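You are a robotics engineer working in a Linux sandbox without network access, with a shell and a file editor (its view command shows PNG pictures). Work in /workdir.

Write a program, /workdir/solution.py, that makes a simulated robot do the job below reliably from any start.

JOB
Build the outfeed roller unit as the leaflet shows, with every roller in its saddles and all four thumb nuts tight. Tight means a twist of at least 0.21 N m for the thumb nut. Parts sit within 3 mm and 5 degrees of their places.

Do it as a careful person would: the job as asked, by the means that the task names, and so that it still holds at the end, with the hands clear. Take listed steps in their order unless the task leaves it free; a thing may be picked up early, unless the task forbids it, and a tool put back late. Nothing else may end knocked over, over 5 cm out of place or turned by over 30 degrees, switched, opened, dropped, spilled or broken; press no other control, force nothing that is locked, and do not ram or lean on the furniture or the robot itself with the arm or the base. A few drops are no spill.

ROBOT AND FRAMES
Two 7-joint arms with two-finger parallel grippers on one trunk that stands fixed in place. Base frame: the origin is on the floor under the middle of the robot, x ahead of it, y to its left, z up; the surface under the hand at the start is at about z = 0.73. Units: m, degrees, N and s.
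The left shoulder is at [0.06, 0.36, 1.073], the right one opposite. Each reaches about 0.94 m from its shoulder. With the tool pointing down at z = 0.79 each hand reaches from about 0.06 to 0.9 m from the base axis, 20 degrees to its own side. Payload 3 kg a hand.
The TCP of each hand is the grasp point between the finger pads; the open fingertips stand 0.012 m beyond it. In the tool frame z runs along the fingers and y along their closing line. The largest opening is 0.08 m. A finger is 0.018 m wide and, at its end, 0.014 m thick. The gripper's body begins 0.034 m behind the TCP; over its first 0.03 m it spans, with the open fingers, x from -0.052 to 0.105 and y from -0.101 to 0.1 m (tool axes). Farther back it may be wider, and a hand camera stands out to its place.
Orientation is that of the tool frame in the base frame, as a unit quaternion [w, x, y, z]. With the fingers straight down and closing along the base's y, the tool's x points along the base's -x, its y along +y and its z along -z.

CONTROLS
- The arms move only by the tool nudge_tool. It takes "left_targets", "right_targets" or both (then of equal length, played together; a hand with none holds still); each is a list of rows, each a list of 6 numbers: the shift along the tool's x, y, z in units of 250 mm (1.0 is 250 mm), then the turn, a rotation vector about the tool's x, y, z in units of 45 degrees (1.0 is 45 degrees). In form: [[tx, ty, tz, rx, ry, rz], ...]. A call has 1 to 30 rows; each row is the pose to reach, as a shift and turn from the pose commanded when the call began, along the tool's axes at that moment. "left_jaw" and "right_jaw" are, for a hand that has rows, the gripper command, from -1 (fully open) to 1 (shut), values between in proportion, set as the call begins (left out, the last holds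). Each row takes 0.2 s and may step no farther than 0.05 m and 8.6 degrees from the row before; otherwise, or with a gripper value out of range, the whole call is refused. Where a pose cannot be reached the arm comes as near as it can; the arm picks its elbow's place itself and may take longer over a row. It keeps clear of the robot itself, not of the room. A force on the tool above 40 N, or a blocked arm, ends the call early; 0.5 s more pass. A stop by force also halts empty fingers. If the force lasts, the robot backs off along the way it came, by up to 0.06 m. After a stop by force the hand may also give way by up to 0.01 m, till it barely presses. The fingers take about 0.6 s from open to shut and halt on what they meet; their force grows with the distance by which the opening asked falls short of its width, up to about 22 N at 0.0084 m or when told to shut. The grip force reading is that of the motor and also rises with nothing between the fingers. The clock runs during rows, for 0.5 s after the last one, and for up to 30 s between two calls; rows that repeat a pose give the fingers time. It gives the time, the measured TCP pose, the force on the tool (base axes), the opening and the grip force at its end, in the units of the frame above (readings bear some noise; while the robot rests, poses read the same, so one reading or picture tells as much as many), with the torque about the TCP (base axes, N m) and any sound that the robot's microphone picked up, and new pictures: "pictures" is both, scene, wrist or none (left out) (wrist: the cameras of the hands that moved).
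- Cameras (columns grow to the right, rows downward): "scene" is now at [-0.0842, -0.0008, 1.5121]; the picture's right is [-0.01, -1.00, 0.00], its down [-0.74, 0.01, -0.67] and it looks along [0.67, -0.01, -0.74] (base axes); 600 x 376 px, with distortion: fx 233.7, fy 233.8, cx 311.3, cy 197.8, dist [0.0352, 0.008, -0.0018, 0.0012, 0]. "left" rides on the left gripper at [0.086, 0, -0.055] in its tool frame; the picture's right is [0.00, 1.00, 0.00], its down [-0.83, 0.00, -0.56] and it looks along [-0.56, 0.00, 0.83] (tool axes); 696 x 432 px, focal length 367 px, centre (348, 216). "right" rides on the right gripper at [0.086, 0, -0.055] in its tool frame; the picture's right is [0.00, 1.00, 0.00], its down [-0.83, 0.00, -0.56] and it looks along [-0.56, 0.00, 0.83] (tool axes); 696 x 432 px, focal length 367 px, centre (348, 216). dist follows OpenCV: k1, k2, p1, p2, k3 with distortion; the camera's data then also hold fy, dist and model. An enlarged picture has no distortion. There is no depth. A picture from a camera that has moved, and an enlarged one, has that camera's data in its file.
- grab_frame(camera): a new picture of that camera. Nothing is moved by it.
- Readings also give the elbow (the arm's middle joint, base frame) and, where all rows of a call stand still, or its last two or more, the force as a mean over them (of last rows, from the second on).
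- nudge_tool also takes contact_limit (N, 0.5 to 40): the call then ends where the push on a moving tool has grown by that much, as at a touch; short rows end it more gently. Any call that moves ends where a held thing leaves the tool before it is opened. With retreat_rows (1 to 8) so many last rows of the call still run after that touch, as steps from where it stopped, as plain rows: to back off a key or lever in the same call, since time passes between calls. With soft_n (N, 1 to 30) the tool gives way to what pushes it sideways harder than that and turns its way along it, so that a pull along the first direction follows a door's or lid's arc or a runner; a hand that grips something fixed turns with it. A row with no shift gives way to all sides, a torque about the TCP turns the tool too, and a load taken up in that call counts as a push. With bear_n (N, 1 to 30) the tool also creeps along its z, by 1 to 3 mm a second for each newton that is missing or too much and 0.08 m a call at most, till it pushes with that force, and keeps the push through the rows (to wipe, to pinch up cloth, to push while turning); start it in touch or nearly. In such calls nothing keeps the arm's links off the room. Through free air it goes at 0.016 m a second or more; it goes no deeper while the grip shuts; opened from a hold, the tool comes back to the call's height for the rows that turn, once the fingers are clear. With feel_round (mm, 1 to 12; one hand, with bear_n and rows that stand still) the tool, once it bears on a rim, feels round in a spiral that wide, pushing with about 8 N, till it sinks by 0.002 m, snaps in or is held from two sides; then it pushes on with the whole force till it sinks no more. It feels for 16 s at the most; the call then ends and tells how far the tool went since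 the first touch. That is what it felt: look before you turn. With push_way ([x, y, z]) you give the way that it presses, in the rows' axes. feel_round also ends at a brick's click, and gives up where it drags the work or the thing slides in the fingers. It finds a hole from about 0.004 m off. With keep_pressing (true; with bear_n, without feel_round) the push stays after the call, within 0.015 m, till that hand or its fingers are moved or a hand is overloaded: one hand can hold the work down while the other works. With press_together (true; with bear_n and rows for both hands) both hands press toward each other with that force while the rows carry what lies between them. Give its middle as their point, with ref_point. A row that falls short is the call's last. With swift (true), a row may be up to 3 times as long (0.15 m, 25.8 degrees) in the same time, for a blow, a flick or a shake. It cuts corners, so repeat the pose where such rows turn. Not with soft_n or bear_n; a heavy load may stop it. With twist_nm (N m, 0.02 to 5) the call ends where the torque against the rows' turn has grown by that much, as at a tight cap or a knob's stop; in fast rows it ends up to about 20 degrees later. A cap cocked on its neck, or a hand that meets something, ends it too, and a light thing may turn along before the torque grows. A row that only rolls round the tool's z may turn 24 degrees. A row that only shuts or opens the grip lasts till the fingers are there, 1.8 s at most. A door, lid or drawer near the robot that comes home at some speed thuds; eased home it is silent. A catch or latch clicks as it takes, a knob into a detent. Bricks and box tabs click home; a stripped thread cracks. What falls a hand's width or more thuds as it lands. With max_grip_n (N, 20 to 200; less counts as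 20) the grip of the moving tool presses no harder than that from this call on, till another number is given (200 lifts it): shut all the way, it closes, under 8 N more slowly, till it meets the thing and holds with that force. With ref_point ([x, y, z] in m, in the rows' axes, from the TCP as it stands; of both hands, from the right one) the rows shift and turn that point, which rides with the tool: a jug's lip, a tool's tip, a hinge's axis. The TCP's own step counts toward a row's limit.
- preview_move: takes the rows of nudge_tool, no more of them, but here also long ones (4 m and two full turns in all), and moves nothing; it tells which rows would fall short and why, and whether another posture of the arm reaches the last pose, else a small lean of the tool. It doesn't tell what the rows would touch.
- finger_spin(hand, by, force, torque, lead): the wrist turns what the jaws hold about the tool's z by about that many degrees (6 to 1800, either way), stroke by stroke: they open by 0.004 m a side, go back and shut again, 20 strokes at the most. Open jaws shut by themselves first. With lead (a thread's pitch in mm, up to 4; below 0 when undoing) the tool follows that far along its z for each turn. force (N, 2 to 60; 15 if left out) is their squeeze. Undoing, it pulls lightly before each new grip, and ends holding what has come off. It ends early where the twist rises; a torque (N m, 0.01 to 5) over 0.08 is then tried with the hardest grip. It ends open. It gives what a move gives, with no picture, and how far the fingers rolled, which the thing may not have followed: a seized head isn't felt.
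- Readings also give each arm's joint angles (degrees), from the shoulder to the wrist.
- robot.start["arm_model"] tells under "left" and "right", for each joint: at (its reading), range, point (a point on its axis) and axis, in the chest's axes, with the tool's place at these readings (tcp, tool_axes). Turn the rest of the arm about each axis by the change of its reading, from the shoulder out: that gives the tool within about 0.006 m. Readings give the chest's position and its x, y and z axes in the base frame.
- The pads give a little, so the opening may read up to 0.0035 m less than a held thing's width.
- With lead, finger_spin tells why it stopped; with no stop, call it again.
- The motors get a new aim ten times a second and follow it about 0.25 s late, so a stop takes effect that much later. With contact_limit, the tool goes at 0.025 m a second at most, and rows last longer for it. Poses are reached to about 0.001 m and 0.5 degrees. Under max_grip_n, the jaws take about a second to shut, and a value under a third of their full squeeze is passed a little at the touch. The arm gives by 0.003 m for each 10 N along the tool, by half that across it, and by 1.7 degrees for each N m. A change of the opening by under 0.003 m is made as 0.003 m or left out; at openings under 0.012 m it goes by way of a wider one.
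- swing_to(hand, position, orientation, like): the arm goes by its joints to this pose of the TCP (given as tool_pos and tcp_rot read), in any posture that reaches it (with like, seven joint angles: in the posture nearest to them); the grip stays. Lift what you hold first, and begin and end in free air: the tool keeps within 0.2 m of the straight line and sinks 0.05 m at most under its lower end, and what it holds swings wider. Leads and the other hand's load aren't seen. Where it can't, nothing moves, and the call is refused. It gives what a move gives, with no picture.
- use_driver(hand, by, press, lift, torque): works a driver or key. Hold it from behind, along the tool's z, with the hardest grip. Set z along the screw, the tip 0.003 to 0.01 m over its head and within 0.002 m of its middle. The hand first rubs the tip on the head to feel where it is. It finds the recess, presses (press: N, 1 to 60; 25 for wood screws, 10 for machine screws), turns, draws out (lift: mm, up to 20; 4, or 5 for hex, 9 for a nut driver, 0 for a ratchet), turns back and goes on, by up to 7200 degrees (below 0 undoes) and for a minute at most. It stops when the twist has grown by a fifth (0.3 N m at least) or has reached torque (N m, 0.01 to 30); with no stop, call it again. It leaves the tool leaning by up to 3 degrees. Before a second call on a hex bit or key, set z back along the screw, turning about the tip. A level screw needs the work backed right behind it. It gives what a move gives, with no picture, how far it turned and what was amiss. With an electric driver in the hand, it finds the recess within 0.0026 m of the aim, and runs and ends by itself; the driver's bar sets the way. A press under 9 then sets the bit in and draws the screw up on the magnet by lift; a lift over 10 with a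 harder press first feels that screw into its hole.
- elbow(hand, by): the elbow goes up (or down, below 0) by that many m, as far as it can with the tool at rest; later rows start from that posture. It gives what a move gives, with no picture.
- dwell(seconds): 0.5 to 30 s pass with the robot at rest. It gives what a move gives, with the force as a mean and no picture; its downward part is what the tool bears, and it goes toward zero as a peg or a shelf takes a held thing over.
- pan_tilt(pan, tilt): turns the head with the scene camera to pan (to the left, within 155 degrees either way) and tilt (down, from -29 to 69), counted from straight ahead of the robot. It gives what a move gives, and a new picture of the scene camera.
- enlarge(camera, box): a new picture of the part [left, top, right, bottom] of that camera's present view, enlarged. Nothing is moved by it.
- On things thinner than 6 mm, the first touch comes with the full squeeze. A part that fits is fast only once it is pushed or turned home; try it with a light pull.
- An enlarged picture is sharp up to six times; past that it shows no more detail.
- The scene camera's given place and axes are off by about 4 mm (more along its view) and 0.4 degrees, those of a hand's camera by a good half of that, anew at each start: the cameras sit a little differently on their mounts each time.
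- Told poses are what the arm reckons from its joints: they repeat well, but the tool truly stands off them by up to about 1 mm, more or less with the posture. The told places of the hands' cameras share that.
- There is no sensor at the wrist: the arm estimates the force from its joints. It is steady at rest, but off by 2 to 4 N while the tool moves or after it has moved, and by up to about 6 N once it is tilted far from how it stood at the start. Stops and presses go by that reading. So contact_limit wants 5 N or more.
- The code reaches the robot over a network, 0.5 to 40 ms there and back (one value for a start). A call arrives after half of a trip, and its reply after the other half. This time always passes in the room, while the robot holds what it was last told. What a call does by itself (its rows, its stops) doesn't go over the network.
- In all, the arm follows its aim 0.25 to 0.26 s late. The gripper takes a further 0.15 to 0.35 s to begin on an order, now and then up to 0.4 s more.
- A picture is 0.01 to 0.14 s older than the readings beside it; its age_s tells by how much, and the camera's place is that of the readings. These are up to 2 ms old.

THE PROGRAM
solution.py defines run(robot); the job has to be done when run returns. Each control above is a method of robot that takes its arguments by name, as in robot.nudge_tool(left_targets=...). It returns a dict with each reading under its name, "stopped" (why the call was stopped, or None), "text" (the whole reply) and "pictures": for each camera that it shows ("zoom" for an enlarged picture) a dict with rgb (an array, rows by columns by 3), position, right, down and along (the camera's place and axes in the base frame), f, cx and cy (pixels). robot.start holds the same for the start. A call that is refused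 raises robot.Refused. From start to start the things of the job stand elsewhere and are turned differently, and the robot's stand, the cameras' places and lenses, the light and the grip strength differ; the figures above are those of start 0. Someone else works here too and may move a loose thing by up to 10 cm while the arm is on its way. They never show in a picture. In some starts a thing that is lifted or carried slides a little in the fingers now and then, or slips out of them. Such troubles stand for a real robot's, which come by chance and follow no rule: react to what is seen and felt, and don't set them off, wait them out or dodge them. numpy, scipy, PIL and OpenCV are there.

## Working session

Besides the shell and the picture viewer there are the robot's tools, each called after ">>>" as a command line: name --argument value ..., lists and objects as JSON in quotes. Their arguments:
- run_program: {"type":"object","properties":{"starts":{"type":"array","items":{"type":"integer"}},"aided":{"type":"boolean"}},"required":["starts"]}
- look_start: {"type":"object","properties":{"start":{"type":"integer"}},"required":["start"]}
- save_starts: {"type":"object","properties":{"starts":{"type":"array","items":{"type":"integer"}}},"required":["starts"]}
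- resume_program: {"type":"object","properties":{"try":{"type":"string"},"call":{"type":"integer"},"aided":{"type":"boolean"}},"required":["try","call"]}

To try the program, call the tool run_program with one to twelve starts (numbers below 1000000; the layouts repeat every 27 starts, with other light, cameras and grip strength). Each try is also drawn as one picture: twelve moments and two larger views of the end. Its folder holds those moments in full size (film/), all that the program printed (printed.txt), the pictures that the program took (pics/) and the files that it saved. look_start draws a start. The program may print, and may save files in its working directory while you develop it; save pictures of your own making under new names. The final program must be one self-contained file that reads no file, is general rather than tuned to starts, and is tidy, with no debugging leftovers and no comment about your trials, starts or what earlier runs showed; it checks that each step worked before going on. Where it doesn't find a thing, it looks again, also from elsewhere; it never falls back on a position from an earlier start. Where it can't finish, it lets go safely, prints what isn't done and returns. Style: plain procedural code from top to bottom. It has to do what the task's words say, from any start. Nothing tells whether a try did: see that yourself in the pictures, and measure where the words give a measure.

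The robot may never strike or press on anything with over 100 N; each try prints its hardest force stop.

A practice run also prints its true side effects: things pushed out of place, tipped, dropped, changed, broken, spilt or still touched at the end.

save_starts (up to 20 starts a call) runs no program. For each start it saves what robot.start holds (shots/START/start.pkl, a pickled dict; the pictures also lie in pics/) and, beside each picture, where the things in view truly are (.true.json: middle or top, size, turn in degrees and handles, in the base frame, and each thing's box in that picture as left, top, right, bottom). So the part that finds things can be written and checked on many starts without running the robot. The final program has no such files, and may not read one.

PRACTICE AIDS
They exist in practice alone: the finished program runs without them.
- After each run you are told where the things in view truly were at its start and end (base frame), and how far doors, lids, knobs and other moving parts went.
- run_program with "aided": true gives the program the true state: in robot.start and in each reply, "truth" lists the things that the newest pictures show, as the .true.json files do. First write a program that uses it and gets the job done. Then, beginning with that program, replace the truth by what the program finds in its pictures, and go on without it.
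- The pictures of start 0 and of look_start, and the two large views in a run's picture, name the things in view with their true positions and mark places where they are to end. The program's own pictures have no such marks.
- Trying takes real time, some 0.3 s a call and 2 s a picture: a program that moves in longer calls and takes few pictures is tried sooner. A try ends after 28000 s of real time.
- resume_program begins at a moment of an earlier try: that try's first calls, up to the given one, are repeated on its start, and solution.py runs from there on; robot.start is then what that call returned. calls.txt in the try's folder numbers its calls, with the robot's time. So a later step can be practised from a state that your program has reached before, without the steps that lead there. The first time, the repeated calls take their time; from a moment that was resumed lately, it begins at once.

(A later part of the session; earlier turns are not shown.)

>>> run_program --starts '[187,188,189,190,191,192,193,194,195,196,197,198]' --aided true

```text
start 187: the program ran to its end; ended at 1955 s after 1026 calls; force stops 0; side effects: none; picture: runs/041_start187/film.png
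truly, at the start (base frame, m): side rail middle [0.481, 0.01, 0.756], turned -90.0 degrees; keeper strip middle [0.61, -0.302, 0.753], turned 0.0 degrees; side rail middle [0.755, 0.01, 0.756], turned -90.0 degrees; keeper strip middle [0.61, -0.357, 0.753], turned 0.0 degrees; nylon saddle middle [0.437, -0.012, 0.75], turned 103.0 degrees; nylon saddle middle [0.7, -0.263, 0.75], turned -153.0 degrees; nylon saddle middle [0.42, -0.327, 0.741], turned -91.0 degrees; nylon saddle middle [0.809, -0.114, 0.738], turned -54.0 degrees; nylon saddle middle [0.513, -0.244, 0.75], turned -64.0 degrees; nylon saddle middle [0.568, -0.243, 0.75], turned -87.0 degrees; nylon saddle middle [0.633, -0.228, 0.75], turned -70.0 degrees; nylon saddle middle [0.408, -0.061, 0.738], turned 60.0 degrees; steel roller middle [0.485, 0.291, 0.759], turned 0.0 degrees; steel roller middle [0.555, 0.291, 0.759], turned 0.0 degrees; steel roller middle [0.625, 0.291, 0.759], turned 0.0 degrees; steel roller middle [0.695, 0.291, 0.759], turned 0.0 degrees
truly, at the end (base frame, m): side rail middle [0.538, 0.006, 0.774], turned -90.0 degrees; keeper strip middle [0.539, 0.007, 0.795], turned 90.0 degrees; side rail middle [0.686, 0.006, 0.774], turned -90.0 degrees; keeper strip middle [0.687, 0.006, 0.795], turned 90.0 degrees; nylon saddle middle [0.538, -0.087, 0.78], turned -90.0 degrees; nylon saddle middle [0.686, -0.087, 0.78], turned -90.0 degrees; nylon saddle middle [0.687, 0.036, 0.78], turned 90.0 degrees; nylon saddle middle [0.686, 0.099, 0.78], turned -90.0 degrees; nylon saddle middle [0.687, -0.025, 0.78], turned 90.0 degrees; steel roller middle [0.613, 0.099, 0.785], turned -90.0 degrees; steel roller middle [0.612, 0.036, 0.785], turned 90.0 degrees; steel roller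 middle [0.612, -0.087, 0.785], turned 90.0 degrees; steel roller middle [0.612, -0.026, 0.785], turned 90.0 degrees; thumb nut middle [0.539, 0.135, 0.807], turned 138.0 degrees; thumb nut middle [0.687, 0.135, 0.807], turned -179.0 degrees; thumb nut middle [0.687, -0.121, 0.807], turned 151.0 degrees

start 188: the program ran to its end; ended at 2104 s after 1199 calls; force stops 1, the hardest at 40 N; side effects: none; picture: runs/041_start188/film.png
truly, at the start (base frame, m): side rail middle [0.531, -0.04, 0.756], turned -90.0 degrees; keeper strip middle [0.66, -0.352, 0.753], turned 0.0 degrees; side rail middle [0.805, -0.04, 0.756], turned -90.0 degrees; keeper strip middle [0.66, -0.407, 0.753], turned 0.0 degrees; nylon saddle middle [0.491, -0.043, 0.75], turned 175.0 degrees; nylon saddle middle [0.647, -0.223, 0.75], turned 81.0 degrees; nylon saddle middle [0.461, 0.041, 0.738], turned -48.0 degrees; nylon saddle middle [0.663, -0.272, 0.75], turned -74.0 degrees; nylon saddle middle [0.87, -0.071, 0.742], turned -15.0 degrees; nylon saddle middle [0.526, -0.303, 0.75], turned 65.0 degrees; nylon saddle middle [0.517, -0.246, 0.75], turned 89.0 degrees; nylon saddle middle [0.682, -0.452, 0.745], turned 115.0 degrees; steel roller middle [0.481, 0.301, 0.757], turned -3.0 degrees; steel roller middle [0.605, 0.241, 0.759], turned 0.0 degrees; steel roller middle [0.675, 0.241, 0.759], turned 0.0 degrees; steel roller middle [0.795, 0.263, 0.757], turned 115.0 degrees
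truly, at the end (base frame, m): side rail middle [0.742, -0.049, 0.774], turned 88.0 degrees; keeper strip middle [0.742, -0.049, 0.795], turned 88.0 degrees; side rail middle [0.595, -0.045, 0.774], turned -92.0 degrees; keeper strip middle [0.594, -0.045, 0.795], turned 88.0 degrees; nylon saddle middle [0.594, -0.076, 0.78], turned 88.0 degrees; nylon saddle middle [0.743, -0.018, 0.78], turned 88.0 degrees; nylon saddle middle [0.739, -0.142, 0.78], turned -92.0 degrees; nylon saddle middle [0.741, -0.08, 0.78], turned 88.0 degrees; nylon saddle middle [0.592, -0.138, 0.78], turned 88.0 degrees; nylon saddle middle [0.745, 0.044, 0.78], turned -92.0 degrees; steel roller middle [0.665, -0.14, 0.785], turned -91.0 degrees; steel roller middle [0.669, -0.016, 0.785], turned 88.0 degrees; steel roller middle [0.672, 0.046, 0.785], turned -92.0 degrees; steel roller middle [0.668, -0.078, 0.785], turned -92.0 degrees; thumb nut middle [0.746, 0.078, 0.807], turned 67.0 degrees; thumb nut middle [0.591, -0.173, 0.807], turned -114.0 degrees

start 189: the program ran to its end; ended at 2370 s after 1476 calls; force stops 0; side effects: none; picture: runs/041_start189/film.png
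truly, at the start (base frame, m): side rail middle [0.531, 0.06, 0.756], turned -90.0 degrees; keeper strip middle [0.66, -0.252, 0.753], turned 0.0 degrees; side rail middle [0.805, 0.06, 0.756], turned -90.0 degrees; keeper strip middle [0.66, -0.307, 0.753], turned 0.0 degrees; nylon saddle middle [0.462, -0.239, 0.741], turned 62.0 degrees; nylon saddle middle [0.502, -0.153, 0.75], turned -85.0 degrees; nylon saddle middle [0.486, 0.129, 0.75], turned 84.0 degrees; nylon saddle middle [0.693, -0.354, 0.741], turned -169.0 degrees; nylon saddle middle [0.482, -0.04, 0.75], turned 102.0 degrees; nylon saddle middle [0.854, 0.052, 0.741], turned 93.0 degrees; nylon saddle middle [0.766, -0.179, 0.75], turned 81.0 degrees; nylon saddle middle [0.599, -0.181, 0.75], turned 25.0 degrees; steel roller middle [0.535, 0.341, 0.759], turned 0.0 degrees; steel roller middle [0.605, 0.341, 0.759], turned 0.0 degrees; steel roller middle [0.675, 0.341, 0.759], turned 0.0 degrees; steel roller middle [0.83, 0.37, 0.757], turned -77.0 degrees
truly, at the end (base frame, m): side rail middle [0.739, 0.056, 0.774], turned -89.0 degrees; keeper strip middle [0.738, 0.056, 0.795], turned 91.0 degrees; side rail middle [0.59, 0.054, 0.774], turned -89.0 degrees; keeper strip middle [0.591, 0.054, 0.795], turned 90.0 degrees; nylon saddle middle [0.591, 0.085, 0.78], turned 91.0 degrees; nylon saddle middle [0.591, 0.022, 0.78], turned 91.0 degrees; nylon saddle middle [0.74, 0.024, 0.78], turned 91.0 degrees; nylon saddle middle [0.74, -0.037, 0.78], turned 91.0 degrees; nylon saddle middle [0.74, 0.087, 0.78], turned 91.0 degrees; steel roller middle [0.665, 0.087, 0.785], turned 91.0 degrees; steel roller middle [0.665, 0.023, 0.785], turned 91.0 degrees; steel roller middle [0.665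, -0.038, 0.785], turned 91.0 degrees; steel roller middle [0.664, 0.148, 0.785], turned -89.0 degrees; thumb nut middle [0.624, 0.05, 0.771], turned -179.0 degrees; thumb nut middle [0.592, -0.073, 0.807], turned -51.0 degrees; thumb nut middle [0.589, 0.183, 0.807], turned -72.0 degrees

start 190: the program ran to its end; ended at 1822 s after 991 calls; force stops 0; side effects: none; picture: runs/041_start190/film.png
truly, at the start (base frame, m): side rail middle [0.431, 0.06, 0.756], turned -90.0 degrees; keeper strip middle [0.56, -0.252, 0.753], turned 0.0 degrees; side rail middle [0.705, 0.06, 0.756], turned -90.0 degrees; keeper strip middle [0.56, -0.307, 0.753], turned 0.0 degrees; nylon saddle middle [0.433, -0.116, 0.75], turned 122.0 degrees; nylon saddle middle [0.357, -0.138, 0.738], turned 133.0 degrees; nylon saddle middle [0.735, -0.242, 0.75], turned -149.0 degrees; nylon saddle middle [0.351, -0.015, 0.742], turned 92.0 degrees; nylon saddle middle [0.425, -0.19, 0.75], turned -13.0 degrees; nylon saddle middle [0.599, -0.212, 0.75], turned 87.0 degrees; nylon saddle middle [0.571, -0.133, 0.75], turned -93.0 degrees; nylon saddle middle [0.767, 0.058, 0.738], turned 73.0 degrees; steel roller middle [0.435, 0.341, 0.759], turned 0.0 degrees; steel roller middle [0.505, 0.341, 0.759], turned 0.0 degrees; steel roller middle [0.575, 0.341, 0.759], turned 0.0 degrees; steel roller middle [0.708, 0.331, 0.757], turned 24.0 degrees
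truly, at the end (base frame, m): side rail middle [0.488, 0.059, 0.774], turned -90.0 degrees; keeper strip middle [0.489, 0.059, 0.795], turned 91.0 degrees; side rail middle [0.637, 0.06, 0.774], turned -90.0 degrees; keeper strip middle [0.637, 0.059, 0.795], turned 91.0 degrees; nylon saddle middle [0.489, -0.034, 0.78], turned 90.0 degrees; nylon saddle middle [0.639, -0.033, 0.78], turned -90.0 degrees; nylon saddle middle [0.636, 0.153, 0.78], turned -90.0 degrees; nylon saddle middle [0.638, 0.029, 0.78], turned 91.0 degrees; nylon saddle middle [0.637, 0.091, 0.78], turned -89.0 degrees; steel roller middle [0.562, 0.028, 0.785], turned 90.0 degrees; steel roller middle [0.562, -0.034, 0.785], turned 90.0 degrees; steel roller middle [0.562, 0.091, 0.785], turned 91.0 degrees; steel roller middle [0.561, 0.152, 0.785], turned 90.0 degrees; thumb nut middle [0.488, 0.187, 0.807], turned 108.0 degrees; thumb nut middle [0.49, -0.069, 0.807], turned 172.0 degrees; thumb nut middle [0.638, -0.068, 0.807], turned 145.0 degrees

start 191: the program ran to its end; ended at 2215 s after 1447 calls; force stops 0; side effects: or roller0 on the floor; picture: runs/041_start191/film.png
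truly, at the start (base frame, m): side rail middle [0.581, 0.06, 0.756], turned -90.0 degrees; keeper strip middle [0.71, -0.252, 0.753], turned 0.0 degrees; side rail middle [0.855, 0.06, 0.756], turned -90.0 degrees; keeper strip middle [0.71, -0.307, 0.753], turned 0.0 degrees; nylon saddle middle [0.517, 0.103, 0.745], turned 23.0 degrees; nylon saddle middle [0.521, -0.296, 0.746], turned 135.0 degrees; nylon saddle middle [0.888, -0.229, 0.75], turned 128.0 degrees; nylon saddle middle [0.536, 0.003, 0.75], turned -112.0 degrees; nylon saddle middle [0.518, -0.111, 0.745], turned 0.0 degrees; nylon saddle middle [0.675, -0.158, 0.75], turned -172.0 degrees; nylon saddle middle [0.501, -0.047, 0.738], turned -100.0 degrees; nylon saddle middle [0.913, -0.178, 0.738], turned 72.0 degrees; steel roller middle [0.585, 0.341, 0.759], turned 0.0 degrees; steel roller middle [0.655, 0.341, 0.759], turned 0.0 degrees; steel roller middle [0.725, 0.341, 0.759], turned 0.0 degrees; steel roller middle [0.83, 0.326, 0.757], turned -169.0 degrees
truly, at the end (base frame, m): side rail middle [0.646, 0.059, 0.774], turned -90.0 degrees; keeper strip middle [0.71, -0.252, 0.753], turned 0.0 degrees; side rail middle [0.794, 0.06, 0.774], turned 90.0 degrees; keeper strip middle [0.71, -0.307, 0.753], turned 0.0 degrees; nylon saddle middle [0.793, 0.153, 0.78], turned 90.0 degrees; nylon saddle middle [0.646, 0.152, 0.78], turned 90.0 degrees; nylon saddle middle [0.794, 0.03, 0.78], turned 91.0 degrees; nylon saddle middle [0.647, 0.029, 0.78], turned -90.0 degrees; nylon saddle middle [0.795, -0.032, 0.78], turned -89.0 degrees; nylon saddle middle [0.646, 0.09, 0.78], turned -89.0 degrees; nylon saddle middle [0.647, -0.034, 0.78], turned -89.0 degrees; nylon saddle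 middle [0.793, 0.092, 0.78], turned -89.0 degrees; steel roller middle [0.354, 0.066, 0.018], turned 62.0 degrees; steel roller middle [0.72, 0.152, 0.785], turned 91.0 degrees; steel roller middle [0.72, 0.091, 0.785], turned 91.0 degrees; steel roller middle [0.721, -0.033, 0.785], turned -89.0 degrees

start 192: the program ran to its end; ended at 697 s after 537 calls; force stops 0; side effects: none; picture: runs/041_start192/film.png
truly, at the start (base frame, m): side rail middle [0.581, -0.09, 0.756], turned -90.0 degrees; keeper strip middle [0.71, -0.402, 0.753], turned 0.0 degrees; side rail middle [0.923, -0.181, 0.743], turned 90.0 degrees; keeper strip middle [0.71, -0.457, 0.753], turned 0.0 degrees; nylon saddle middle [0.507, -0.236, 0.738], turned -87.0 degrees; nylon saddle middle [0.512, -0.383, 0.738], turned -136.0 degrees; nylon saddle middle [0.666, -0.29, 0.75], turned 7.0 degrees; nylon saddle middle [0.609, -0.271, 0.75], turned 7.0 degrees; nylon saddle middle [0.607, -0.509, 0.741], turned 163.0 degrees; nylon saddle middle [0.811, -0.514, 0.738], turned -175.0 degrees; nylon saddle middle [0.505, -0.099, 0.738], turned -89.0 degrees; nylon saddle middle [0.545, -0.329, 0.75], turned -132.0 degrees; steel roller middle [0.585, 0.191, 0.759], turned 0.0 degrees; steel roller middle [0.655, 0.191, 0.759], turned 0.0 degrees; steel roller middle [0.725, 0.191, 0.759], turned 0.0 degrees; steel roller middle [0.868, 0.169, 0.757], turned -162.0 degrees
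truly, at the end (base frame, m): side rail middle [0.647, -0.09, 0.774], turned -90.0 degrees; keeper strip middle [0.71, -0.402, 0.753], turned 0.0 degrees; side rail middle [0.793, -0.091, 0.774], turned 90.0 degrees; keeper strip middle [0.71, -0.457, 0.753], turned 0.0 degrees; nylon saddle middle [0.793, -0.061, 0.78], turned -90.0 degrees; nylon saddle middle [0.576, -0.317, 0.75], turned -10.0 degrees; nylon saddle middle [0.647, -0.06, 0.78], turned -90.0 degrees; nylon saddle middle [0.793, -0.122, 0.78], turned -90.0 degrees; nylon saddle middle [0.607, -0.509, 0.741], turned 163.0 degrees; nylon saddle middle [0.811, -0.514, 0.738], turned -175.0 degrees; nylon saddle middle [0.647, -0.121, 0.78], turned 91.0 degrees; nylon saddle middle [0.647, -0.183, 0.78], turned -90.0 degrees; steel roller middle [0.585, 0.191, 0.759], turned 0.0 degrees; steel roller middle [0.655, 0.191, 0.759], turned 0.0 degrees; steel roller middle [0.725, 0.191, 0.759], turned 0.0 degrees; steel roller middle [0.868, 0.169, 0.757], turned -162.0 degrees

start 193: the program ran to its end; ended at 1136 s after 899 calls; force stops 0; side effects: none; picture: runs/041_start193/film.png
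truly, at the start (base frame, m): side rail middle [0.409, 0.08, 0.756], turned -95.0 degrees; keeper strip middle [0.56, -0.252, 0.753], turned 0.0 degrees; side rail middle [0.704, -0.005, 0.756], turned -89.0 degrees; keeper strip middle [0.56, -0.307, 0.753], turned 0.0 degrees; nylon saddle middle [0.592, -0.198, 0.75], turned 50.0 degrees; nylon saddle middle [0.432, -0.21, 0.75], turned 116.0 degrees; nylon saddle middle [0.361, -0.11, 0.741], turned -110.0 degrees; nylon saddle middle [0.51, -0.179, 0.75], turned -20.0 degrees; nylon saddle middle [0.485, -0.131, 0.75], turned -168.0 degrees; nylon saddle middle [0.366, -0.183, 0.741], turned -86.0 degrees; nylon saddle middle [0.59, -0.115, 0.75], turned -43.0 degrees; nylon saddle middle [0.731, -0.272, 0.75], turned 54.0 degrees; steel roller middle [0.435, 0.341, 0.759], turned 0.0 degrees; steel roller middle [0.505, 0.341, 0.759], turned 0.0 degrees; steel roller middle [0.575, 0.341, 0.759], turned 0.0 degrees; steel roller middle [0.703, 0.386, 0.757], turned 84.0 degrees
truly, at the end (base frame, m): side rail middle [0.643, 0.059, 0.774], turned -90.0 degrees; keeper strip middle [0.618, -0.138, 0.747], turned 41.0 degrees; side rail middle [0.494, 0.059, 0.774], turned -90.0 degrees; keeper strip middle [0.495, 0.059, 0.795], turned 90.0 degrees; nylon saddle middle [0.643, -0.034, 0.78], turned -90.0 degrees; nylon saddle middle [0.643, 0.028, 0.78], turned 90.0 degrees; steel roller middle [0.567, 0.152, 0.785], turned 90.0 degrees; steel roller middle [0.569, 0.091, 0.785], turned 90.0 degrees; steel roller middle [0.569, -0.035, 0.785], turned 90.0 degrees; steel roller middle [0.57, 0.028, 0.785], turned -90.0 degrees; thumb nut middle [0.759, -0.187, 0.737], turned -123.0 degrees; thumb nut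 middle [0.632, -0.193, 0.746], turned -90.0 degrees; thumb nut middle [0.551, -0.359, 0.737], turned 149.0 degrees; thumb nut middle [0.651, -0.143, 0.75], turned -109.0 degrees; folded grey t-shirt middle [0.558, 0.696, 0.759], turned -89.0 degrees; folded grey t-shirt middle [0.575, 0.701, 0.739], turned -91.0 degrees

start 194: the program ran to its end; ended at 2151 s after 1240 calls; force stops 1, the hardest at 40 N; side effects: none; picture: runs/041_start194/film.png
truly, at the start (base frame, m): side rail middle [0.518, 0.054, 0.756], turned -89.0 degrees; keeper strip middle [0.66, -0.252, 0.753], turned 0.0 degrees; side rail middle [0.805, 0.06, 0.756], turned -90.0 degrees; keeper strip middle [0.66, -0.307, 0.753], turned 0.0 degrees; nylon saddle middle [0.462, -0.31, 0.738], turned -62.0 degrees; nylon saddle middle [0.522, -0.157, 0.75], turned 51.0 degrees; nylon saddle middle [0.466, -0.07, 0.745], turned -24.0 degrees; nylon saddle middle [0.853, -0.073, 0.745], turned 174.0 degrees; nylon saddle middle [0.6, -0.359, 0.738], turned -127.0 degrees; nylon saddle middle [0.455, -0.25, 0.738], turned -60.0 degrees; nylon saddle middle [0.86, -0.17, 0.742], turned 79.0 degrees; nylon saddle middle [0.729, -0.155, 0.75], turned -132.0 degrees; steel roller middle [0.535, 0.341, 0.759], turned 0.0 degrees; steel roller middle [0.605, 0.341, 0.759], turned 0.0 degrees; steel roller middle [0.813, 0.359, 0.757], turned 166.0 degrees; steel roller middle [0.745, 0.341, 0.759], turned 0.0 degrees
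truly, at the end (base frame, m): side rail middle [0.741, 0.059, 0.774], turned -90.0 degrees; keeper strip middle [0.74, 0.059, 0.795], turned 90.0 degrees; side rail middle [0.592, 0.059, 0.774], turned -90.0 degrees; keeper strip middle [0.593, 0.06, 0.795], turned 89.0 degrees; nylon saddle middle [0.591, -0.034, 0.78], turned -90.0 degrees; nylon saddle middle [0.741, 0.089, 0.78], turned 90.0 degrees; nylon saddle middle [0.741, 0.027, 0.78], turned -90.0 degrees; nylon saddle middle [0.74, -0.035, 0.78], turned 90.0 degrees; nylon saddle middle [0.742, 0.151, 0.78], turned 89.0 degrees; steel roller middle [0.666, 0.089, 0.785], turned 90.0 degrees; steel roller middle [0.665, -0.035, 0.785], turned 90.0 degrees; steel roller middle [0.667, 0.028, 0.785], turned 90.0 degrees; steel roller middle [0.667, 0.152, 0.785], turned 89.0 degrees; thumb nut middle [0.742, 0.187, 0.807], turned -129.0 degrees; thumb nut middle [0.592, -0.068, 0.807], turned 26.0 degrees; thumb nut middle [0.594, 0.188, 0.807], turned -134.0 degrees

start 195: the program ran to its end; ended at 2114 s after 1133 calls; force stops 0; side effects: none; picture: runs/041_start195/film.png
truly, at the start (base frame, m): side rail middle [0.481, 0.11, 0.756], turned -90.0 degrees; keeper strip middle [0.61, -0.202, 0.753], turned 0.0 degrees; side rail middle [0.755, 0.11, 0.756], turned -90.0 degrees; keeper strip middle [0.61, -0.257, 0.753], turned 0.0 degrees; nylon saddle middle [0.48, -0.123, 0.75], turned -94.0 degrees; nylon saddle middle [0.434, 0.007, 0.75], turned -73.0 degrees; nylon saddle middle [0.789, -0.111, 0.75], turned 15.0 degrees; nylon saddle middle [0.652, -0.142, 0.75], turned -84.0 degrees; nylon saddle middle [0.802, 0.131, 0.745], turned -7.0 degrees; nylon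 saddle middle [0.419, -0.151, 0.745], turned -9.0 degrees; nylon saddle middle [0.602, -0.071, 0.75], turned 98.0 degrees; nylon saddle middle [0.555, -0.309, 0.738], turned 176.0 degrees; steel roller middle [0.485, 0.391, 0.759], turned 0.0 degrees; steel roller middle [0.555, 0.391, 0.759], turned 0.0 degrees; steel roller middle [0.625, 0.391, 0.759], turned 0.0 degrees; steel roller middle [0.774, 0.435, 0.757], turned -14.0 degrees
truly, at the end (base frame, m): side rail middle [0.685, 0.109, 0.774], turned -91.0 degrees; keeper strip middle [0.685, 0.109, 0.795], turned -91.0 degrees; side rail middle [0.537, 0.11, 0.774], turned -91.0 degrees; keeper strip middle [0.537, 0.11, 0.795], turned 89.0 degrees; steel roller middle [0.612, 0.202, 0.785], turned 89.0 degrees; steel roller middle [0.612, 0.14, 0.785], turned 89.0 degrees; steel roller middle [0.609, 0.016, 0.785], turned 89.0 degrees; steel roller middle [0.61, 0.078, 0.785], turned -91.0 degrees; thumb nut middle [0.688, 0.236, 0.807], turned -139.0 degrees; thumb nut middle [0.683, -0.02, 0.807], turned -93.0 degrees; thumb nut middle [0.54, 0.239, 0.807], turned 155.0 degrees; thumb nut middle [0.535, -0.017, 0.807], turned -23.0 degrees

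start 196: the program ran to its end; ended at 2301 s after 1252 calls; force stops 0; side effects: none; picture: runs/041_start196/film.png
truly, at the start (base frame, m): side rail middle [0.531, 0.06, 0.756], turned -90.0 degrees; keeper strip middle [0.66, -0.252, 0.753], turned 0.0 degrees; side rail middle [0.805, 0.06, 0.756], turned -90.0 degrees; keeper strip middle [0.66, -0.307, 0.753], turned 0.0 degrees; nylon saddle middle [0.612, -0.177, 0.75], turned -28.0 degrees; nylon saddle middle [0.562, -0.126, 0.75], turned 167.0 degrees; nylon saddle middle [0.465, -0.107, 0.741], turned 24.0 degrees; nylon saddle middle [0.861, -0.063, 0.738], turned -63.0 degrees; nylon saddle middle [0.521, -0.134, 0.75], turned 57.0 degrees; nylon saddle middle [0.752, -0.183, 0.75], turned 170.0 degrees; nylon saddle middle [0.548, -0.212, 0.75], turned 22.0 degrees; nylon saddle middle [0.67, -0.138, 0.75], turned 109.0 degrees; steel roller middle [0.535, 0.341, 0.759], turned 0.0 degrees; steel roller middle [0.605, 0.341, 0.759], turned 0.0 degrees; steel roller middle [0.675, 0.341, 0.759], turned 0.0 degrees; steel roller middle [0.795, 0.347, 0.757], turned 109.0 degrees
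truly, at the end (base frame, m): side rail middle [0.592, 0.061, 0.774], turned -90.0 degrees; keeper strip middle [0.74, 0.062, 0.795], turned 90.0 degrees; side rail middle [0.739, 0.062, 0.774], turned -90.0 degrees; keeper strip middle [0.592, 0.061, 0.795], turned 90.0 degrees; nylon saddle middle [0.74, 0.093, 0.78], turned 90.0 degrees; nylon saddle middle [0.74, -0.031, 0.78], turned 90.0 degrees; nylon saddle middle [0.74, 0.031, 0.78], turned -90.0 degrees; nylon saddle middle [0.739, 0.155, 0.78], turned 90.0 degrees; nylon saddle middle [0.593, -0.032, 0.78], turned -90.0 degrees; steel roller middle [0.666, 0.154, 0.785], turned 90.0 degrees; steel roller middle [0.666, 0.093, 0.785], turned 90.0 degrees; steel roller middle [0.666, -0.031, 0.785], turned 90.0 degrees; steel roller middle [0.666, 0.03, 0.785], turned 90.0 degrees; thumb nut middle [0.591, 0.189, 0.807], turned -91.0 degrees; thumb nut middle [0.739, 0.189, 0.807], turned 54.0 degrees; thumb nut middle [0.74, -0.067, 0.807], turned 166.0 degrees

start 197: the program ran to its end; ended at 2029 s after 1151 calls; force stops 0; side effects: none; picture: runs/041_start197/film.png
truly, at the start (base frame, m): side rail middle [0.481, -0.04, 0.756], turned -90.0 degrees; keeper strip middle [0.61, -0.352, 0.753], turned 0.0 degrees; side rail middle [0.755, -0.04, 0.756], turned -90.0 degrees; keeper strip middle [0.61, -0.407, 0.753], turned 0.0 degrees; nylon saddle middle [0.415, -0.244, 0.741], turned -75.0 degrees; nylon saddle middle [0.504, -0.269, 0.75], turned 160.0 degrees; nylon saddle middle [0.464, -0.218, 0.75], turned -119.0 degrees; nylon saddle middle [0.617, -0.303, 0.75], turned -159.0 degrees; nylon saddle middle [0.674, -0.463, 0.742], turned 82.0 degrees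; nylon saddle middle [0.433, -0.001, 0.75], turned 101.0 degrees; nylon saddle middle [0.708, -0.224, 0.75], turned -179.0 degrees; nylon saddle middle [0.659, -0.224, 0.75], turned -61.0 degrees; steel roller middle [0.485, 0.241, 0.759], turned 0.0 degrees; steel roller middle [0.555, 0.241, 0.759], turned 0.0 degrees; steel roller middle [0.625, 0.241, 0.759], turned 0.0 degrees; steel roller middle [0.695, 0.241, 0.759], turned 0.0 degrees
truly, at the end (base frame, m): side rail middle [0.539, -0.043, 0.774], turned -90.0 degrees; keeper strip middle [0.688, -0.042, 0.795], turned 90.0 degrees; side rail middle [0.688, -0.041, 0.774], turned -90.0 degrees; keeper strip middle [0.54, -0.043, 0.795], turned 90.0 degrees; nylon saddle middle [0.539, -0.136, 0.78], turned -90.0 degrees; nylon saddle middle [0.689, -0.135, 0.78], turned 90.0 degrees; nylon saddle middle [0.54, -0.073, 0.78], turned 90.0 degrees; nylon saddle middle [0.688, 0.051, 0.78], turned -90.0 degrees; nylon saddle middle [0.54, 0.05, 0.78], turned 90.0 degrees; nylon saddle middle [0.54, -0.012, 0.78], turned -90.0 degrees; nylon saddle middle [0.689, -0.072, 0.78], turned 90.0 degrees; nylon saddle middle [0.689, -0.011, 0.78], turned -90.0 degrees; steel roller middle [0.614, 0.05, 0.785], turned 91.0 degrees; steel roller middle [0.614, -0.135, 0.785], turned 90.0 degrees; steel roller middle [0.613, -0.072, 0.785], turned 91.0 degrees; steel roller middle [0.614, -0.011, 0.785], turned 90.0 degrees

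start 198: the program ran to its end; ended at 2424 s after 1412 calls; force stops 4, the hardest at 47 N; side effects: none; picture: runs/041_start198/film.png
truly, at the start (base frame, m): side rail middle [0.409, -0.128, 0.756], turned 86.0 degrees; keeper strip middle [0.56, -0.352, 0.753], turned 0.0 degrees; side rail middle [0.705, -0.04, 0.756], turned -90.0 degrees; keeper strip middle [0.56, -0.407, 0.753], turned 0.0 degrees; nylon saddle middle [0.397, -0.306, 0.75], turned -27.0 degrees; nylon saddle middle [0.368, -0.367, 0.745], turned 171.0 degrees; nylon saddle middle [0.753, -0.216, 0.745], turned -4.0 degrees; nylon saddle middle [0.543, -0.453, 0.745], turned -47.0 degrees; nylon saddle middle [0.759, -0.073, 0.738], turned 89.0 degrees; nylon saddle middle [0.437, -0.295, 0.75], turned -174.0 degrees; nylon saddle middle [0.613, -0.457, 0.738], turned -137.0 degrees; nylon saddle middle [0.466, -0.229, 0.75], turned 149.0 degrees; steel roller middle [0.435, 0.241, 0.759], turned 0.0 degrees; steel roller middle [0.505, 0.241, 0.759], turned 0.0 degrees; steel roller middle [0.575, 0.241, 0.759], turned 0.0 degrees; steel roller middle [0.645, 0.241, 0.759], turned 0.0 degrees
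truly, at the end (base frame, m): side rail middle [0.639, -0.043, 0.774], turned 90.0 degrees; keeper strip middle [0.491, -0.043, 0.795], turned 90.0 degrees; side rail middle [0.49, -0.043, 0.774], turned -90.0 degrees; keeper strip middle [0.638, -0.043, 0.795], turned 90.0 degrees; nylon saddle middle [0.49, -0.135, 0.78], turned -90.0 degrees; nylon saddle middle [0.639, -0.137, 0.78], turned 90.0 degrees; nylon saddle middle [0.639, -0.074, 0.78], turned 90.0 degrees; steel roller middle [0.565, 0.05, 0.785], turned -90.0 degrees; steel roller middle [0.564, -0.136, 0.785], turned -91.0 degrees; steel roller middle [0.564, -0.013, 0.785], turned -90.0 degrees; steel roller middle [0.565, -0.074, 0.785], turned -90.0 degrees; thumb nut middle [0.639, 0.085, 0.807], turned -96.0 degrees; thumb nut middle [0.638, -0.171, 0.807], turned -118.0 degrees; thumb nut middle [0.491, 0.086, 0.807], turned -103.0 degrees; thumb nut middle [0.49, -0.17, 0.807], turned 179.0 degrees; folded grey t-shirt middle [0.559, 0.596, 0.759], turned -89.0 degrees
```

```bash
cd /workdir && cp dev/solution_040.py solution.py; grep -c "PUT DROP" runs/041_start*/printed.txt | tr '\n' ' '; for s in 189 191 192 193; do python3 dev/brief.py 041_start$s | grep -v "noseat noins:p[0-9]* down$" | cut -c1-240; done
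```

```text
runs/041_start187/printed.txt:2 runs/041_start188/printed.txt:5 runs/041_start189/printed.txt:3 runs/041_start190/printed.txt:3 runs/041_start191/printed.txt:2 runs/041_start192/printed.txt:0 runs/041_start193/printed.txt:2 runs/041_start194/printed.txt:1 runs/041_start195/printed.txt:4 runs/041_start196/printed.txt:4 runs/041_start197/printed.txt:4 runs/041_start198/printed.txt:3 ## 041_start189 (10 plain) 
survey True [sid [63 67] sad [62 64 63 62 68 60 58 55] rol [65 66 68 63] kee [61 60] thu [66 62 59 58] bas [0] mat [77] rol [80] sti [83] lea [73]]
c82 rai (804,61,758) l c5.2 w26+17 l15 unit!:p66 find_unit True [-0.1  0.4  1. ] S1 find_unit True [0.  1.4 0.8] +str +str +rai +rol +rol +rol +rol +nut +nut +nut +nut +sad +sad +sad +sad +sad +sad +sad +sad
survey True [sid [81 68] sad [68 68 60 59 59 56 56 55] rol [61 60 58 57] kee [70 67] thu [70 65 61 58] bas [0] mat [76] rol [78] sti [86] lea [73]]
c272 sad (485,129,750) l c2.3 w24+25 l0 STOP[nudge_tool stopped in row 6 (left hand): the held thing left the ] noins:p158 down +sad searched
c306 sad (543,69,750) l c2.3 w24+25 l0 PUT DROP [-22 96 129] SOUND ['heard: thud'] noins:p167 down +sad searched
c371 sad#1 (668,134,770) l c2.3 w24+25 l0 S5
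c425 sad (600,-179,749) l c2.3 w24+25 l0 e(0,0,9) felt(1,1,0) S4
c452 sad (767,-177,749) r c4.2 w16+25 l0 e(1,0,9) felt(0,0,-9) S0
c481 sad (502,-152,751) r c4.2 w16+25 l0 e(0,0,9) felt(-4,-4,0) S1
c519 sad (463,-239,741) r c4.8 w16+25 l0 e(0,0,8) felt(-1,-3,0) S7
c567 sad#1 (567,-176,751) l c4.2 w16+25 l0 S6
c621 rol (604,341,761) l c1.6 w36+25 l0 PUT DROP [ -6 -38 147] SOUND ['heard: thud'] noins:p254 down +rol searched
c771 str (660,-305,752) r c2.0 w22+25 l0 STOP[swing_to stopped (right hand): the held thing left the tool; the ] SOUND ['heard: thud'] noins:p297 down +str searched
c919 nut#1 (525,-159,746) r c2.3 w29+25 l0 STOP[nudge_tool stopped in row 4 (right hand): the held thing left the] noins:p334 down +nut searched
c956 nut (516,-157,747) l c2.3 w29+25 l0 PUT DROP [ 7 42 131] SOUND ['heard: thud'] noins:p343 down +nut searched
c1000 nut (625,50,771) u0.0 NOGRIP
c1000 nut#1 (625,50,771) u0.0 NOGRIP
c1000 nut#2 (625,50,771) u0.0 NOGRIP
c1021 nut#1 (574,-174,746) r c2.3 w29+25 l0 sp1130 S1 sp1066 S1 S1
c1073 nut (626,-348,741) u0.8 r c5.1 w29+25 l38 sp1100 S0 sp1127 S0 sp298 S0 S0
c1134 nut#3 (625,50,771) u0.0 NOGRIP dragplan None
c1134 nut#4 (625,50,771) u0.0 NOGRIP dragplan None
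c1134 nut#5 (625,50,771) u0.0 NOGRIP dragplan None +nut searched
c1215 nut (625,50,771) u0.0 NOGRIP
c1215 nut#1 (625,50,771) u0.0 NOGRIP
c1215 nut#2 (625,50,771) u0.0 NOGRIP
c1215 nut#3 (625,50,771) u0.0 NOGRIP dragplan None
c1215 nut#4 (625,50,771) u0.0 NOGRIP dragplan left c1.0 off [ 0. 4. 19.8] way [20. 0. 0.] dragplan None
c1220 nut#5 (624,50,771) u-0.0 NOGRIP dragplan None +nut searched
c1300 nut (624,49,771) u-0.0 NOGRIP
c1300 nut#1 (624,49,771) u-0.0 NOGRIP
c1300 nut#2 (624,49,771) u-0.0 NOGRIP
c1300 nut#3 (624,49,771) u-0.0 NOGRIP dragplan None
c1300 nut#4 (624,49,771) u-0.0 NOGRIP dragplan left c1.1 off [ 0. 4. 19.9] way [20. 0. 0.] dragplan None
c1307 nut#5 (624,50,771) u-0.0 NOGRIP dragplan left c1.1 off [ 0. 4. 19.8] way [35. 0. 0.] dragplan None +nut searched
c1386 nut (624,50,771) u0.0 NOGRIP
c1386 nut#1 (624,50,771) u0.0 NOGRIP
c1386 nut#2 (624,50,771) u0.0 NOGRIP
c1386 nut#3 (624,50,771) u0.0 NOGRIP dragplan left c1.0 off [ 0. 4. 26.3] way [20. 0. 0.] dragplan None
c1393 nut#4 (624,50,771) u0.0 NOGRIP dragplan None
c1393 nut#5 (624,50,771) u0.0 NOGRIP dragplan None +nut searched
c1474 nut (623,50,770) u-0.0 NOGRIP
c1474 nut#1 (623,50,770) u-0.0 NOGRIP
c1474 nut#2 (623,50,770) u-0.0 NOGRIP
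c1474 nut#3 (623,50,770) u-0.0 NOGRIP dragplan None
c1474 nut#4 (623,50,770) u-0.0 NOGRIP dragplan None
Not done: 1 x thumb nut not in place
END real 3685
## 041_start191 (7 plain) 
survey True [sid [60 58] sad [72 68 68 70 61 61 59 52] rol [72 70 65 59] kee [69 67] thu [72 71 71 69] bas [0] mat [83] rol [75] sti [90] lea [69]]
c130 rai#1 (591,32,756) l c5.5 w26+7 l7 S0
c158 sad (534,2,749) l c2.3 w24+25 l0 e(1,1,10) felt(-1,1,-9) S3
c183 sad (516,101,745) u0.9 l c5.2 w16+25 l8 PUT DROP [ 69 121 151] SOUND ['heard: thud'] noins:p91 down +sad searched
c277 sad (499,-47,738) u0.0 r c16.0 w24+25 l31 noseat noins:p118 REF e(1,0,5) down
c306 sad#1 (622,-165,750) r c4.2 w16+25 l0 e(0,-1,10) felt(2,1,0) S1
c333 sad (516,-110,744) u0.9 r c5.3 w16+25 l7 e(1,1,11) felt(-2,-1,-10) load!w15.4:p134 S0
c360 sad (912,-177,735) u-0.0 r c40.3 w24+11 l29 noseat noins:p139 e(0,0,3) down
c404 sad#2 (574,-174,751) l c2.8 w24+25 l8 S4
c458 sad (519,-296,746) u0.8 r c6.8 w16+25 l19 e(1,0,11) felt(-1,-5,-9) S7
c565 rol (585,340,759) l c1.6 w36+25 l0 PUT DROP [ 88 94 144] SOUND ['heard: thud'] SOUND ['heard: thud, thud'] noins:p197 down searched searched +rol? searched searched
c822 rol (679,41,773) NOGRIP
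c822 rol#1 (679,41,773) NOGRIP
c822 rol#2 (679,41,773) NOGRIP
c822 rol#3 (679,41,773) NOGRIP dragplan None
c822 rol#4 (679,41,773) NOGRIP dragplan None
c822 rol#5 (679,41,773) NOGRIP dragplan None +rol? searched searched
c920 rol (635,50,808) +rol? LOST:p380 notake:p380 searched
c926 rol (686,-10,787) NOGRIP
c926 rol#1 (686,-10,787) NOGRIP
c926 rol#2 (686,-10,787) NOGRIP
c926 rol#3 (686,-10,787) NOGRIP dragplan left c0.0 off [ 0. 0. 29.8] way [-35.4 35.4 0. ] LOST:p382 notake:p382 +rol? searched
c954 rol (763,29,774) NOGRIP
c954 rol#1 (763,29,774) NOGRIP
c954 rol#2 (763,29,774) NOGRIP
c954 rol#3 (763,29,774) NOGRIP dragplan None
c954 rol#4 (763,29,774) NOGRIP dragplan None
c954 rol#5 (763,29,774) NOGRIP dragplan None searched +rol searched searched
c1176 rol (721,127,774) NOGRIP
c1176 rol#1 (721,127,774) NOGRIP
c1176 rol#2 (721,127,774) NOGRIP
c1176 rol#3 (721,127,774) NOGRIP dragplan None
c1176 rol#4 (721,127,774) NOGRIP dragplan None
c1176 rol#5 (721,127,774) NOGRIP dragplan None searched +rol searched searched
c1399 rol (709,127,790) NOGRIP
c1399 rol#1 (709,127,790) NOGRIP
c1399 rol#2 (709,127,790) NOGRIP
c1399 rol#3 (709,127,790) NOGRIP dragplan left c0.0 off [ 0. 0. 30.3] way [-50. 0. 0.] +rol? LOST:p638 notake:p638 searched
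c1405 rol (716,42,789) NOGRIP
c1405 rol#1 (716,42,789) NOGRIP
c1405 rol#2 (716,42,789) NOGRIP
c1405 rol#3 (716,42,789) NOGRIP dragplan left c0.0 off [ 0. 0. 29.8] way [-50. 0. 0.] LOST:p640 notake:p640 +rol? searched
c1435 rol (686,190,793) LOST:p648 notake:p648
Not done: 1 x roller not in place, 2 x keeper strip not in place, 4 x thumb nut not in place
END real 3516
## 041_start192 (2 plain) 
survey True [sid [75 71] sad [74 72 78 64 73 72 66 74] rol [62 62 63 59] kee [71 72] thu [71 72 70 69] bas [0] mat [77] rol [72] sti [90] lea [74]]
c88 rai (581,-90,756) l c1.6 w26+25 l0 sway
c118 rai#1 (646,-93,772) S1 notake:p73
c122 rai (923,-182,743) u-0.0 r c36.2 w32+25 l38 noseat noins:p76 REF unit!:p78 find_unit True [-1.6 -1.4 -0.1] down find_unit True [ 0.  -0.   0.3] +str +str +rai +rol +rol +rol +nut +nut +nut +nut +sad +sad +sad +sad +sad +sad +sad +sad
survey True [sid [70 52] sad [62 71 62 69 63 62 56 54] rol [63 59 54] kee [65 64] thu [62 67 63 66] bas [0] mat [72] rol [69] sti [90] lea [74]]
c315 rai#2 (580,-133,757) r c2.4 w26+25 l7 e(1,0,9) S0
c343 sad (667,-290,750) r c2.3 w24+25 l0 e(0,1,9) felt(2,-4,0) S5
c396 sad (506,-103,737) u0.0 l c13.0 w24+25 l45 S3
c445 sad#1 (706,-91,768) r c2.8 w24+25 l8 S4
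c499 sad (512,-384,735) u0.0 r c20.1 w24+25 l23 noseat noins:p225 REF REF REF REF REF
Traceback (most recent call last):
  File "solution.py", line 1883, in w
    try: return f(*a, **k)
                ~^^^^^^^^^
  File "solution.py", line 1743, in build
    if not fit_all(job, model):
           ~~~~~~~^^^^^^^^^^^^
  File "solution.py", line 1859, in fit_all
    def fit_all(job, model): return model.name != STOP_AT and plain_fit_all(job, model)
                                                              ~~~~~~~~~~~~~^^^^^^^^^^^^
  File "solution.py", line 1734, in fit_all
    fit_part(job, min(parts, key=lambda part: (part.tries // 3, distance(part.pose, job.base.pose))))
    ~~~~~~~~^^^^^^^^^^^^^^^^^^^^^^^^^^^^^^^^^^^^^^^^^^^^^^^^^^^^^^^^^^^^^^^^^^^^^^^^^^^^^^^^^^^^^^^^^
  File "solution.py", line 1808, in w
    r = f(*a, **k)
  File "solution.py", line 1687, in fit_part
    set_down(job, hand)
    ~~~~~~~~^^^^^^^^^^^
  File "solution.py", line 1808, in w
    r = f(*a, **k)
  File "solution.py", line 1528, in set_down
    if opening(job, hand) < 5 * MM or travel(job, hand, raised(goal, 0.02), clearance=0.01):
                                      ~~~~~~^^^^^^^^^^^^^^^^^^^^^^^^^^^^^^^^^^^^^^^^^^^^^^^
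  File "solution.py", line 881, in travel
    park(job, hand)
    ~~~~^^^^^^^^^^^
  File "solution.py", line 1808, in w
    r = f(*a, **k)
  File "solution.py", line 865, in park
    raise Stuck(f"the {hand} arm doesn't get to its place of rest")
<run_path>.Stuck: the right arm doesn't get to its place of rest
Stopped: Stuck("the right arm doesn't get to its place of rest") down
Not done: 3 x saddle not in place, 4 x roller not in place, 2 x keeper strip not in place, 4 x thumb nut not in place
END real 1874
## 041_start193 (11 plain) 
survey True [sid [66 67] sad [63 82 77 81 80 69 80 71] rol [62 68 60 59] kee [79 78] thu [72 75 75 73] bas [0] mat [77] rol [76] sti [90] lea [66]]
c141 sad (590,-114,750) l c8.8 w24+25 l20 e(0,0,12) felt(0,0,-8) S5
c220 sad (592,-197,750) r c2.3 w24+25 l0 PUT DROP [-137 57 131] SOUND ['heard: thud'] noins:p106 down +sad searched
c283 sad#1 (566,-179,749) r c2.3 w24+25 l0 S3
c387 sad (731,-272,750) r c7.6 w16+7 l8 STOP[nudge_tool stopped in row 4 (right hand): the held thing left the] noins:p152 down +sad searched
c422 sad (759,-288,737) u0.0 r c17.7 w24+25 l23 noseat noins:p161 STOP[nudge_tool stopped in row 3 (right hand): the held thing left the] SOUND ['heard: thud'] e(-1,0,120) down +sad searched
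c462 sad (537,-160,749) l c4.2 w16+25 l0 e(1,0,9) felt(0,-1,-9) S6
c593 str (560,-251,754) r c2.0 w22+25 l0 PUT DROP [-206 -58 139] SOUND ['heard: thud'] noins:p210 down +str searched
c633 str (618,-138,747) u0.9 NOGRIP
c633 str#1 (618,-138,747) u0.9 NOGRIP
c633 str#2 (618,-138,747) u0.9 NOGRIP
c633 str (560,-307,753) r c2.0 w22+25 l0 e(1,0,5) go_round S1
c666 str#3 (618,-138,747) u0.9 NOGRIP dragplan None
c666 str#4 (618,-138,747) u0.9 NOGRIP dragplan None
c666 str#5 (618,-138,747) u0.9 NOGRIP dragplan None +str searched
c747 str (619,-138,743) NOGRIP
c754 str#1 (617,-138,746) NOGRIP
c754 str#2 (617,-138,746) NOGRIP
c754 str#3 (617,-138,746) NOGRIP dragplan None
c754 str#4 (617,-138,746) NOGRIP dragplan None
c754 str#5 (617,-138,746) NOGRIP dragplan None +str searched
c823 str (618,-138,746) NOGRIP
c823 str#1 (618,-138,746) NOGRIP
c823 str#2 (618,-138,746) NOGRIP
c823 str#3 (618,-138,746) NOGRIP dragplan None
c823 str#4 (618,-138,746) NOGRIP dragplan None
c823 str#5 (618,-138,746) NOGRIP dragplan None +str searched
c897 str (617,-138,748) u0.9 NOGRIP
c897 str#1 (617,-138,748) u0.9 NOGRIP
c897 str#2 (617,-138,748) u0.9 NOGRIP
c897 str#3 (617,-138,748) u0.9 NOGRIP dragplan None
Not done: 1 x keeper strip not in place, 4 x thumb nut not in place
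END real 2032
```

```bash
cd /workdir && grep -n "c499 " runs/041_start192/printed.txt | head -1; awk '/c499 /,0' runs/041_start192/printed.txt | grep -v "^ \|^Trace\|^$" | cut -c1-260 | head -60; grep -h -B8 -A12 "sad.* at \[ *51. *-38" runs/039_start165/printed.txt | cut -c1-200 | head -40
```

```text
204:[646 c499 p222]   unit True [ 0.6 -0.1 -0.1] [-0.01, -0.0, -0.27]
[646 c499 p222]   unit True [ 0.6 -0.1 -0.1] [-0.01, -0.0, -0.27]
[646 c499 p222]  found True seat 1 sup 0.55 moved [-0.4 -0.2 -2. ] terr [ 0.4 -1.5 -0. ]
[646 c499 p222] == saddle try 0 at [ 512 -384  735] up [0. 1. 0.] real 1805
[656 c505 p224]  found True seat None sup 0.76 moved [1.2 0.8 2.9] terr [ 1.2 -0.4  0.5]
[656 c505 p224]  grip right c20.1 w24+25 lean 23 held [ 4. -0. 15.]
[662 c507 p224]    move right True err [-0.3 -0.2  0.2] [ 0.1 -0.2 -0. ] goal [ 511 -382  753] lean 23 [42.9, 36.6, -40.3, 149.7, -17.6, -12.8, 74.9]
[665 c509 p224]  take True
[665 c510 p225]   load True w23.3 sup 0.70 d [-0.2 -0.  -0.2] [-0. -0.  0.]
[665 c510 p225]   noseat [ 3.8 -0.  15. ] [85.5 85.5 57.1]
[665 c510 p225]  insert False
[667 c511 p225]    REFUSED swing_to it found no way there; nothing moved [ 0.6 -0.3  1. ] [ 22.   9.  -0. 128.  -0.  53. -83.] [133.2, 22.6, -130.6, 153.8, 0.0, 26.1, 48.6]
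[667 c511 p225]    REFUSED swing_to it found no way there; nothing moved [ 0.3 -0.5  1.1] [-26. -41.  -0. 159.  -0.  62. -26.] [133.2, 22.6, -130.6, 153.8, 0.0, 26.1, 48.6]
[670 c513 p225]    REFUSED swing_to it found no way there; nothing moved [ 0.3 -0.5  1.1] [-26. -41.  -0. 159.  -0.  62. -26.] [134.8, 43.1, -149.4, 154.7, 22.2, 56.2, -12.0]
[673 c515 p225]    REFUSED swing_to it found no way there; nothing moved [ 0.3 -0.5  1.1] [-26. -41.  -0. 159.  -0.  62. -26.] [126.1, 47.2, -156.1, 152.2, 17.8, 73.2, -42.3]
[675 c517 p225]    REFUSED swing_to it found no way there; nothing moved [ 0.3 -0.5  1.1] [-26. -41.  -0. 159.  -0.  62. -26.] [114.8, 51.8, -147.4, 151.7, 25.7, 76.4, -49.8]
<run_path>.Stuck: the right arm doesn't get to its place of rest
Stopped: Stuck("the right arm doesn't get to its place of rest")
[684 c522 p225]    STOP nudge_tool stopped in row 3 (right hand): the force on the tool changed by as much as was asked; the commanded pose now lies on the row's line, as far along as t
[686 c522 p225]    move right False err [ 0.5 -0.1  3. ] [ 0.5 -0.2 -0. ] goal [ 577 -307  757] lean 48 [42.5, 44.1, -25.8, 113.5, -27.7, 54.7, -38.3]
[691 c528 p227]  found True seat None sup 0.83 moved [ 0.6  4.  -2.5] terr [ 0.6 -0.1  0.5]
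[691 c528 p227]  set_down None
Not done: 3 x saddle not in place, 4 x roller not in place, 2 x keeper strip not in place, 4 x thumb nut not in place
[697 c531 p227] END real 1874
[781 c603 p246]   load True w15.5 sup 0.75 d [ 0.1 -0.   0. ] [ 0.   0.2 -0. ]
[781 c603 p246]   unit True [ 0.   0.1 -0.2] [-0.0, 0.01, 0.0]
[783 c605 p246]    move right True err [0.6 0.6 2.2] [ 0.1  0.1 -0.3] goal [ 791 -182  791] lean 2 [13.6, 58.3, 0.6, 69.1, -3.2, 53.3, -73.7]
[783 c605 p246]    pushed [0.8 1.5 0.4]
[783 c606 p247]   load True w15.5 sup 0.35 d [-0.1 -0.  -0.1] [ 0.  -0.2 -0. ]
[783 c606 p247]  insert True
[788 c612 p249]   unit True [ 0.1  0.1 -0. ] [-0.0, 0.01, 0.03]
[788 c612 p249]  found True seat 0 sup 0.67 moved [-0.7 -0.2 -1.6] 
[788 c612 p249] == saddle try 0 at [ 512 -383  738] up [0. 1. 0.] real 1525
[799 c618 p251]  found True seat None sup 0.75 moved [ 0.7 -0.5 -0.8] 
[799 c618 p251]  grip right c22.1 w24+25 lean 16 held [ 0. -0. 15.]
[804 c620 p251]    move right True err [-0.3  0.   0.1] [-0.2 -0.2 -0.3] goal [ 509 -382  752] lean 16 [12.7, 30.5, -21.2, 148.6, -34.8, -16.1, 78.6]
[806 c622 p251]  take True
[806 c623 p252]   load False w23.9 sup 0.29 d [0. 0. 0.] [0. 0. 0.]
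[806 c623 p252]  insert False
[815 c627 p252]    move right True err [0.6 0.6 1. ] [ 0.1 -0.   0.2] goal [ 578 -326  761] lean 48 [27.7, 43.8, -13.7, 107.2, -29.0, 65.8, -30.8]
[820 c633 p254]  found True seat None sup 0.82 moved [ 3.8  6.5 -2.6] 
[820 c633 p254]  set_down None
[820 c633 p254] == saddle try 1 at [ 578 -329  749] up [-0. -0.  1.] real 1554
[828 c639 p256]  found True seat None sup 0.79 moved [-0.8 -0.2  1.6] 
[828 c639 p256]  grip right c4.5 w16+25 lean 0 held [ 0.  -0.  12.5]
```

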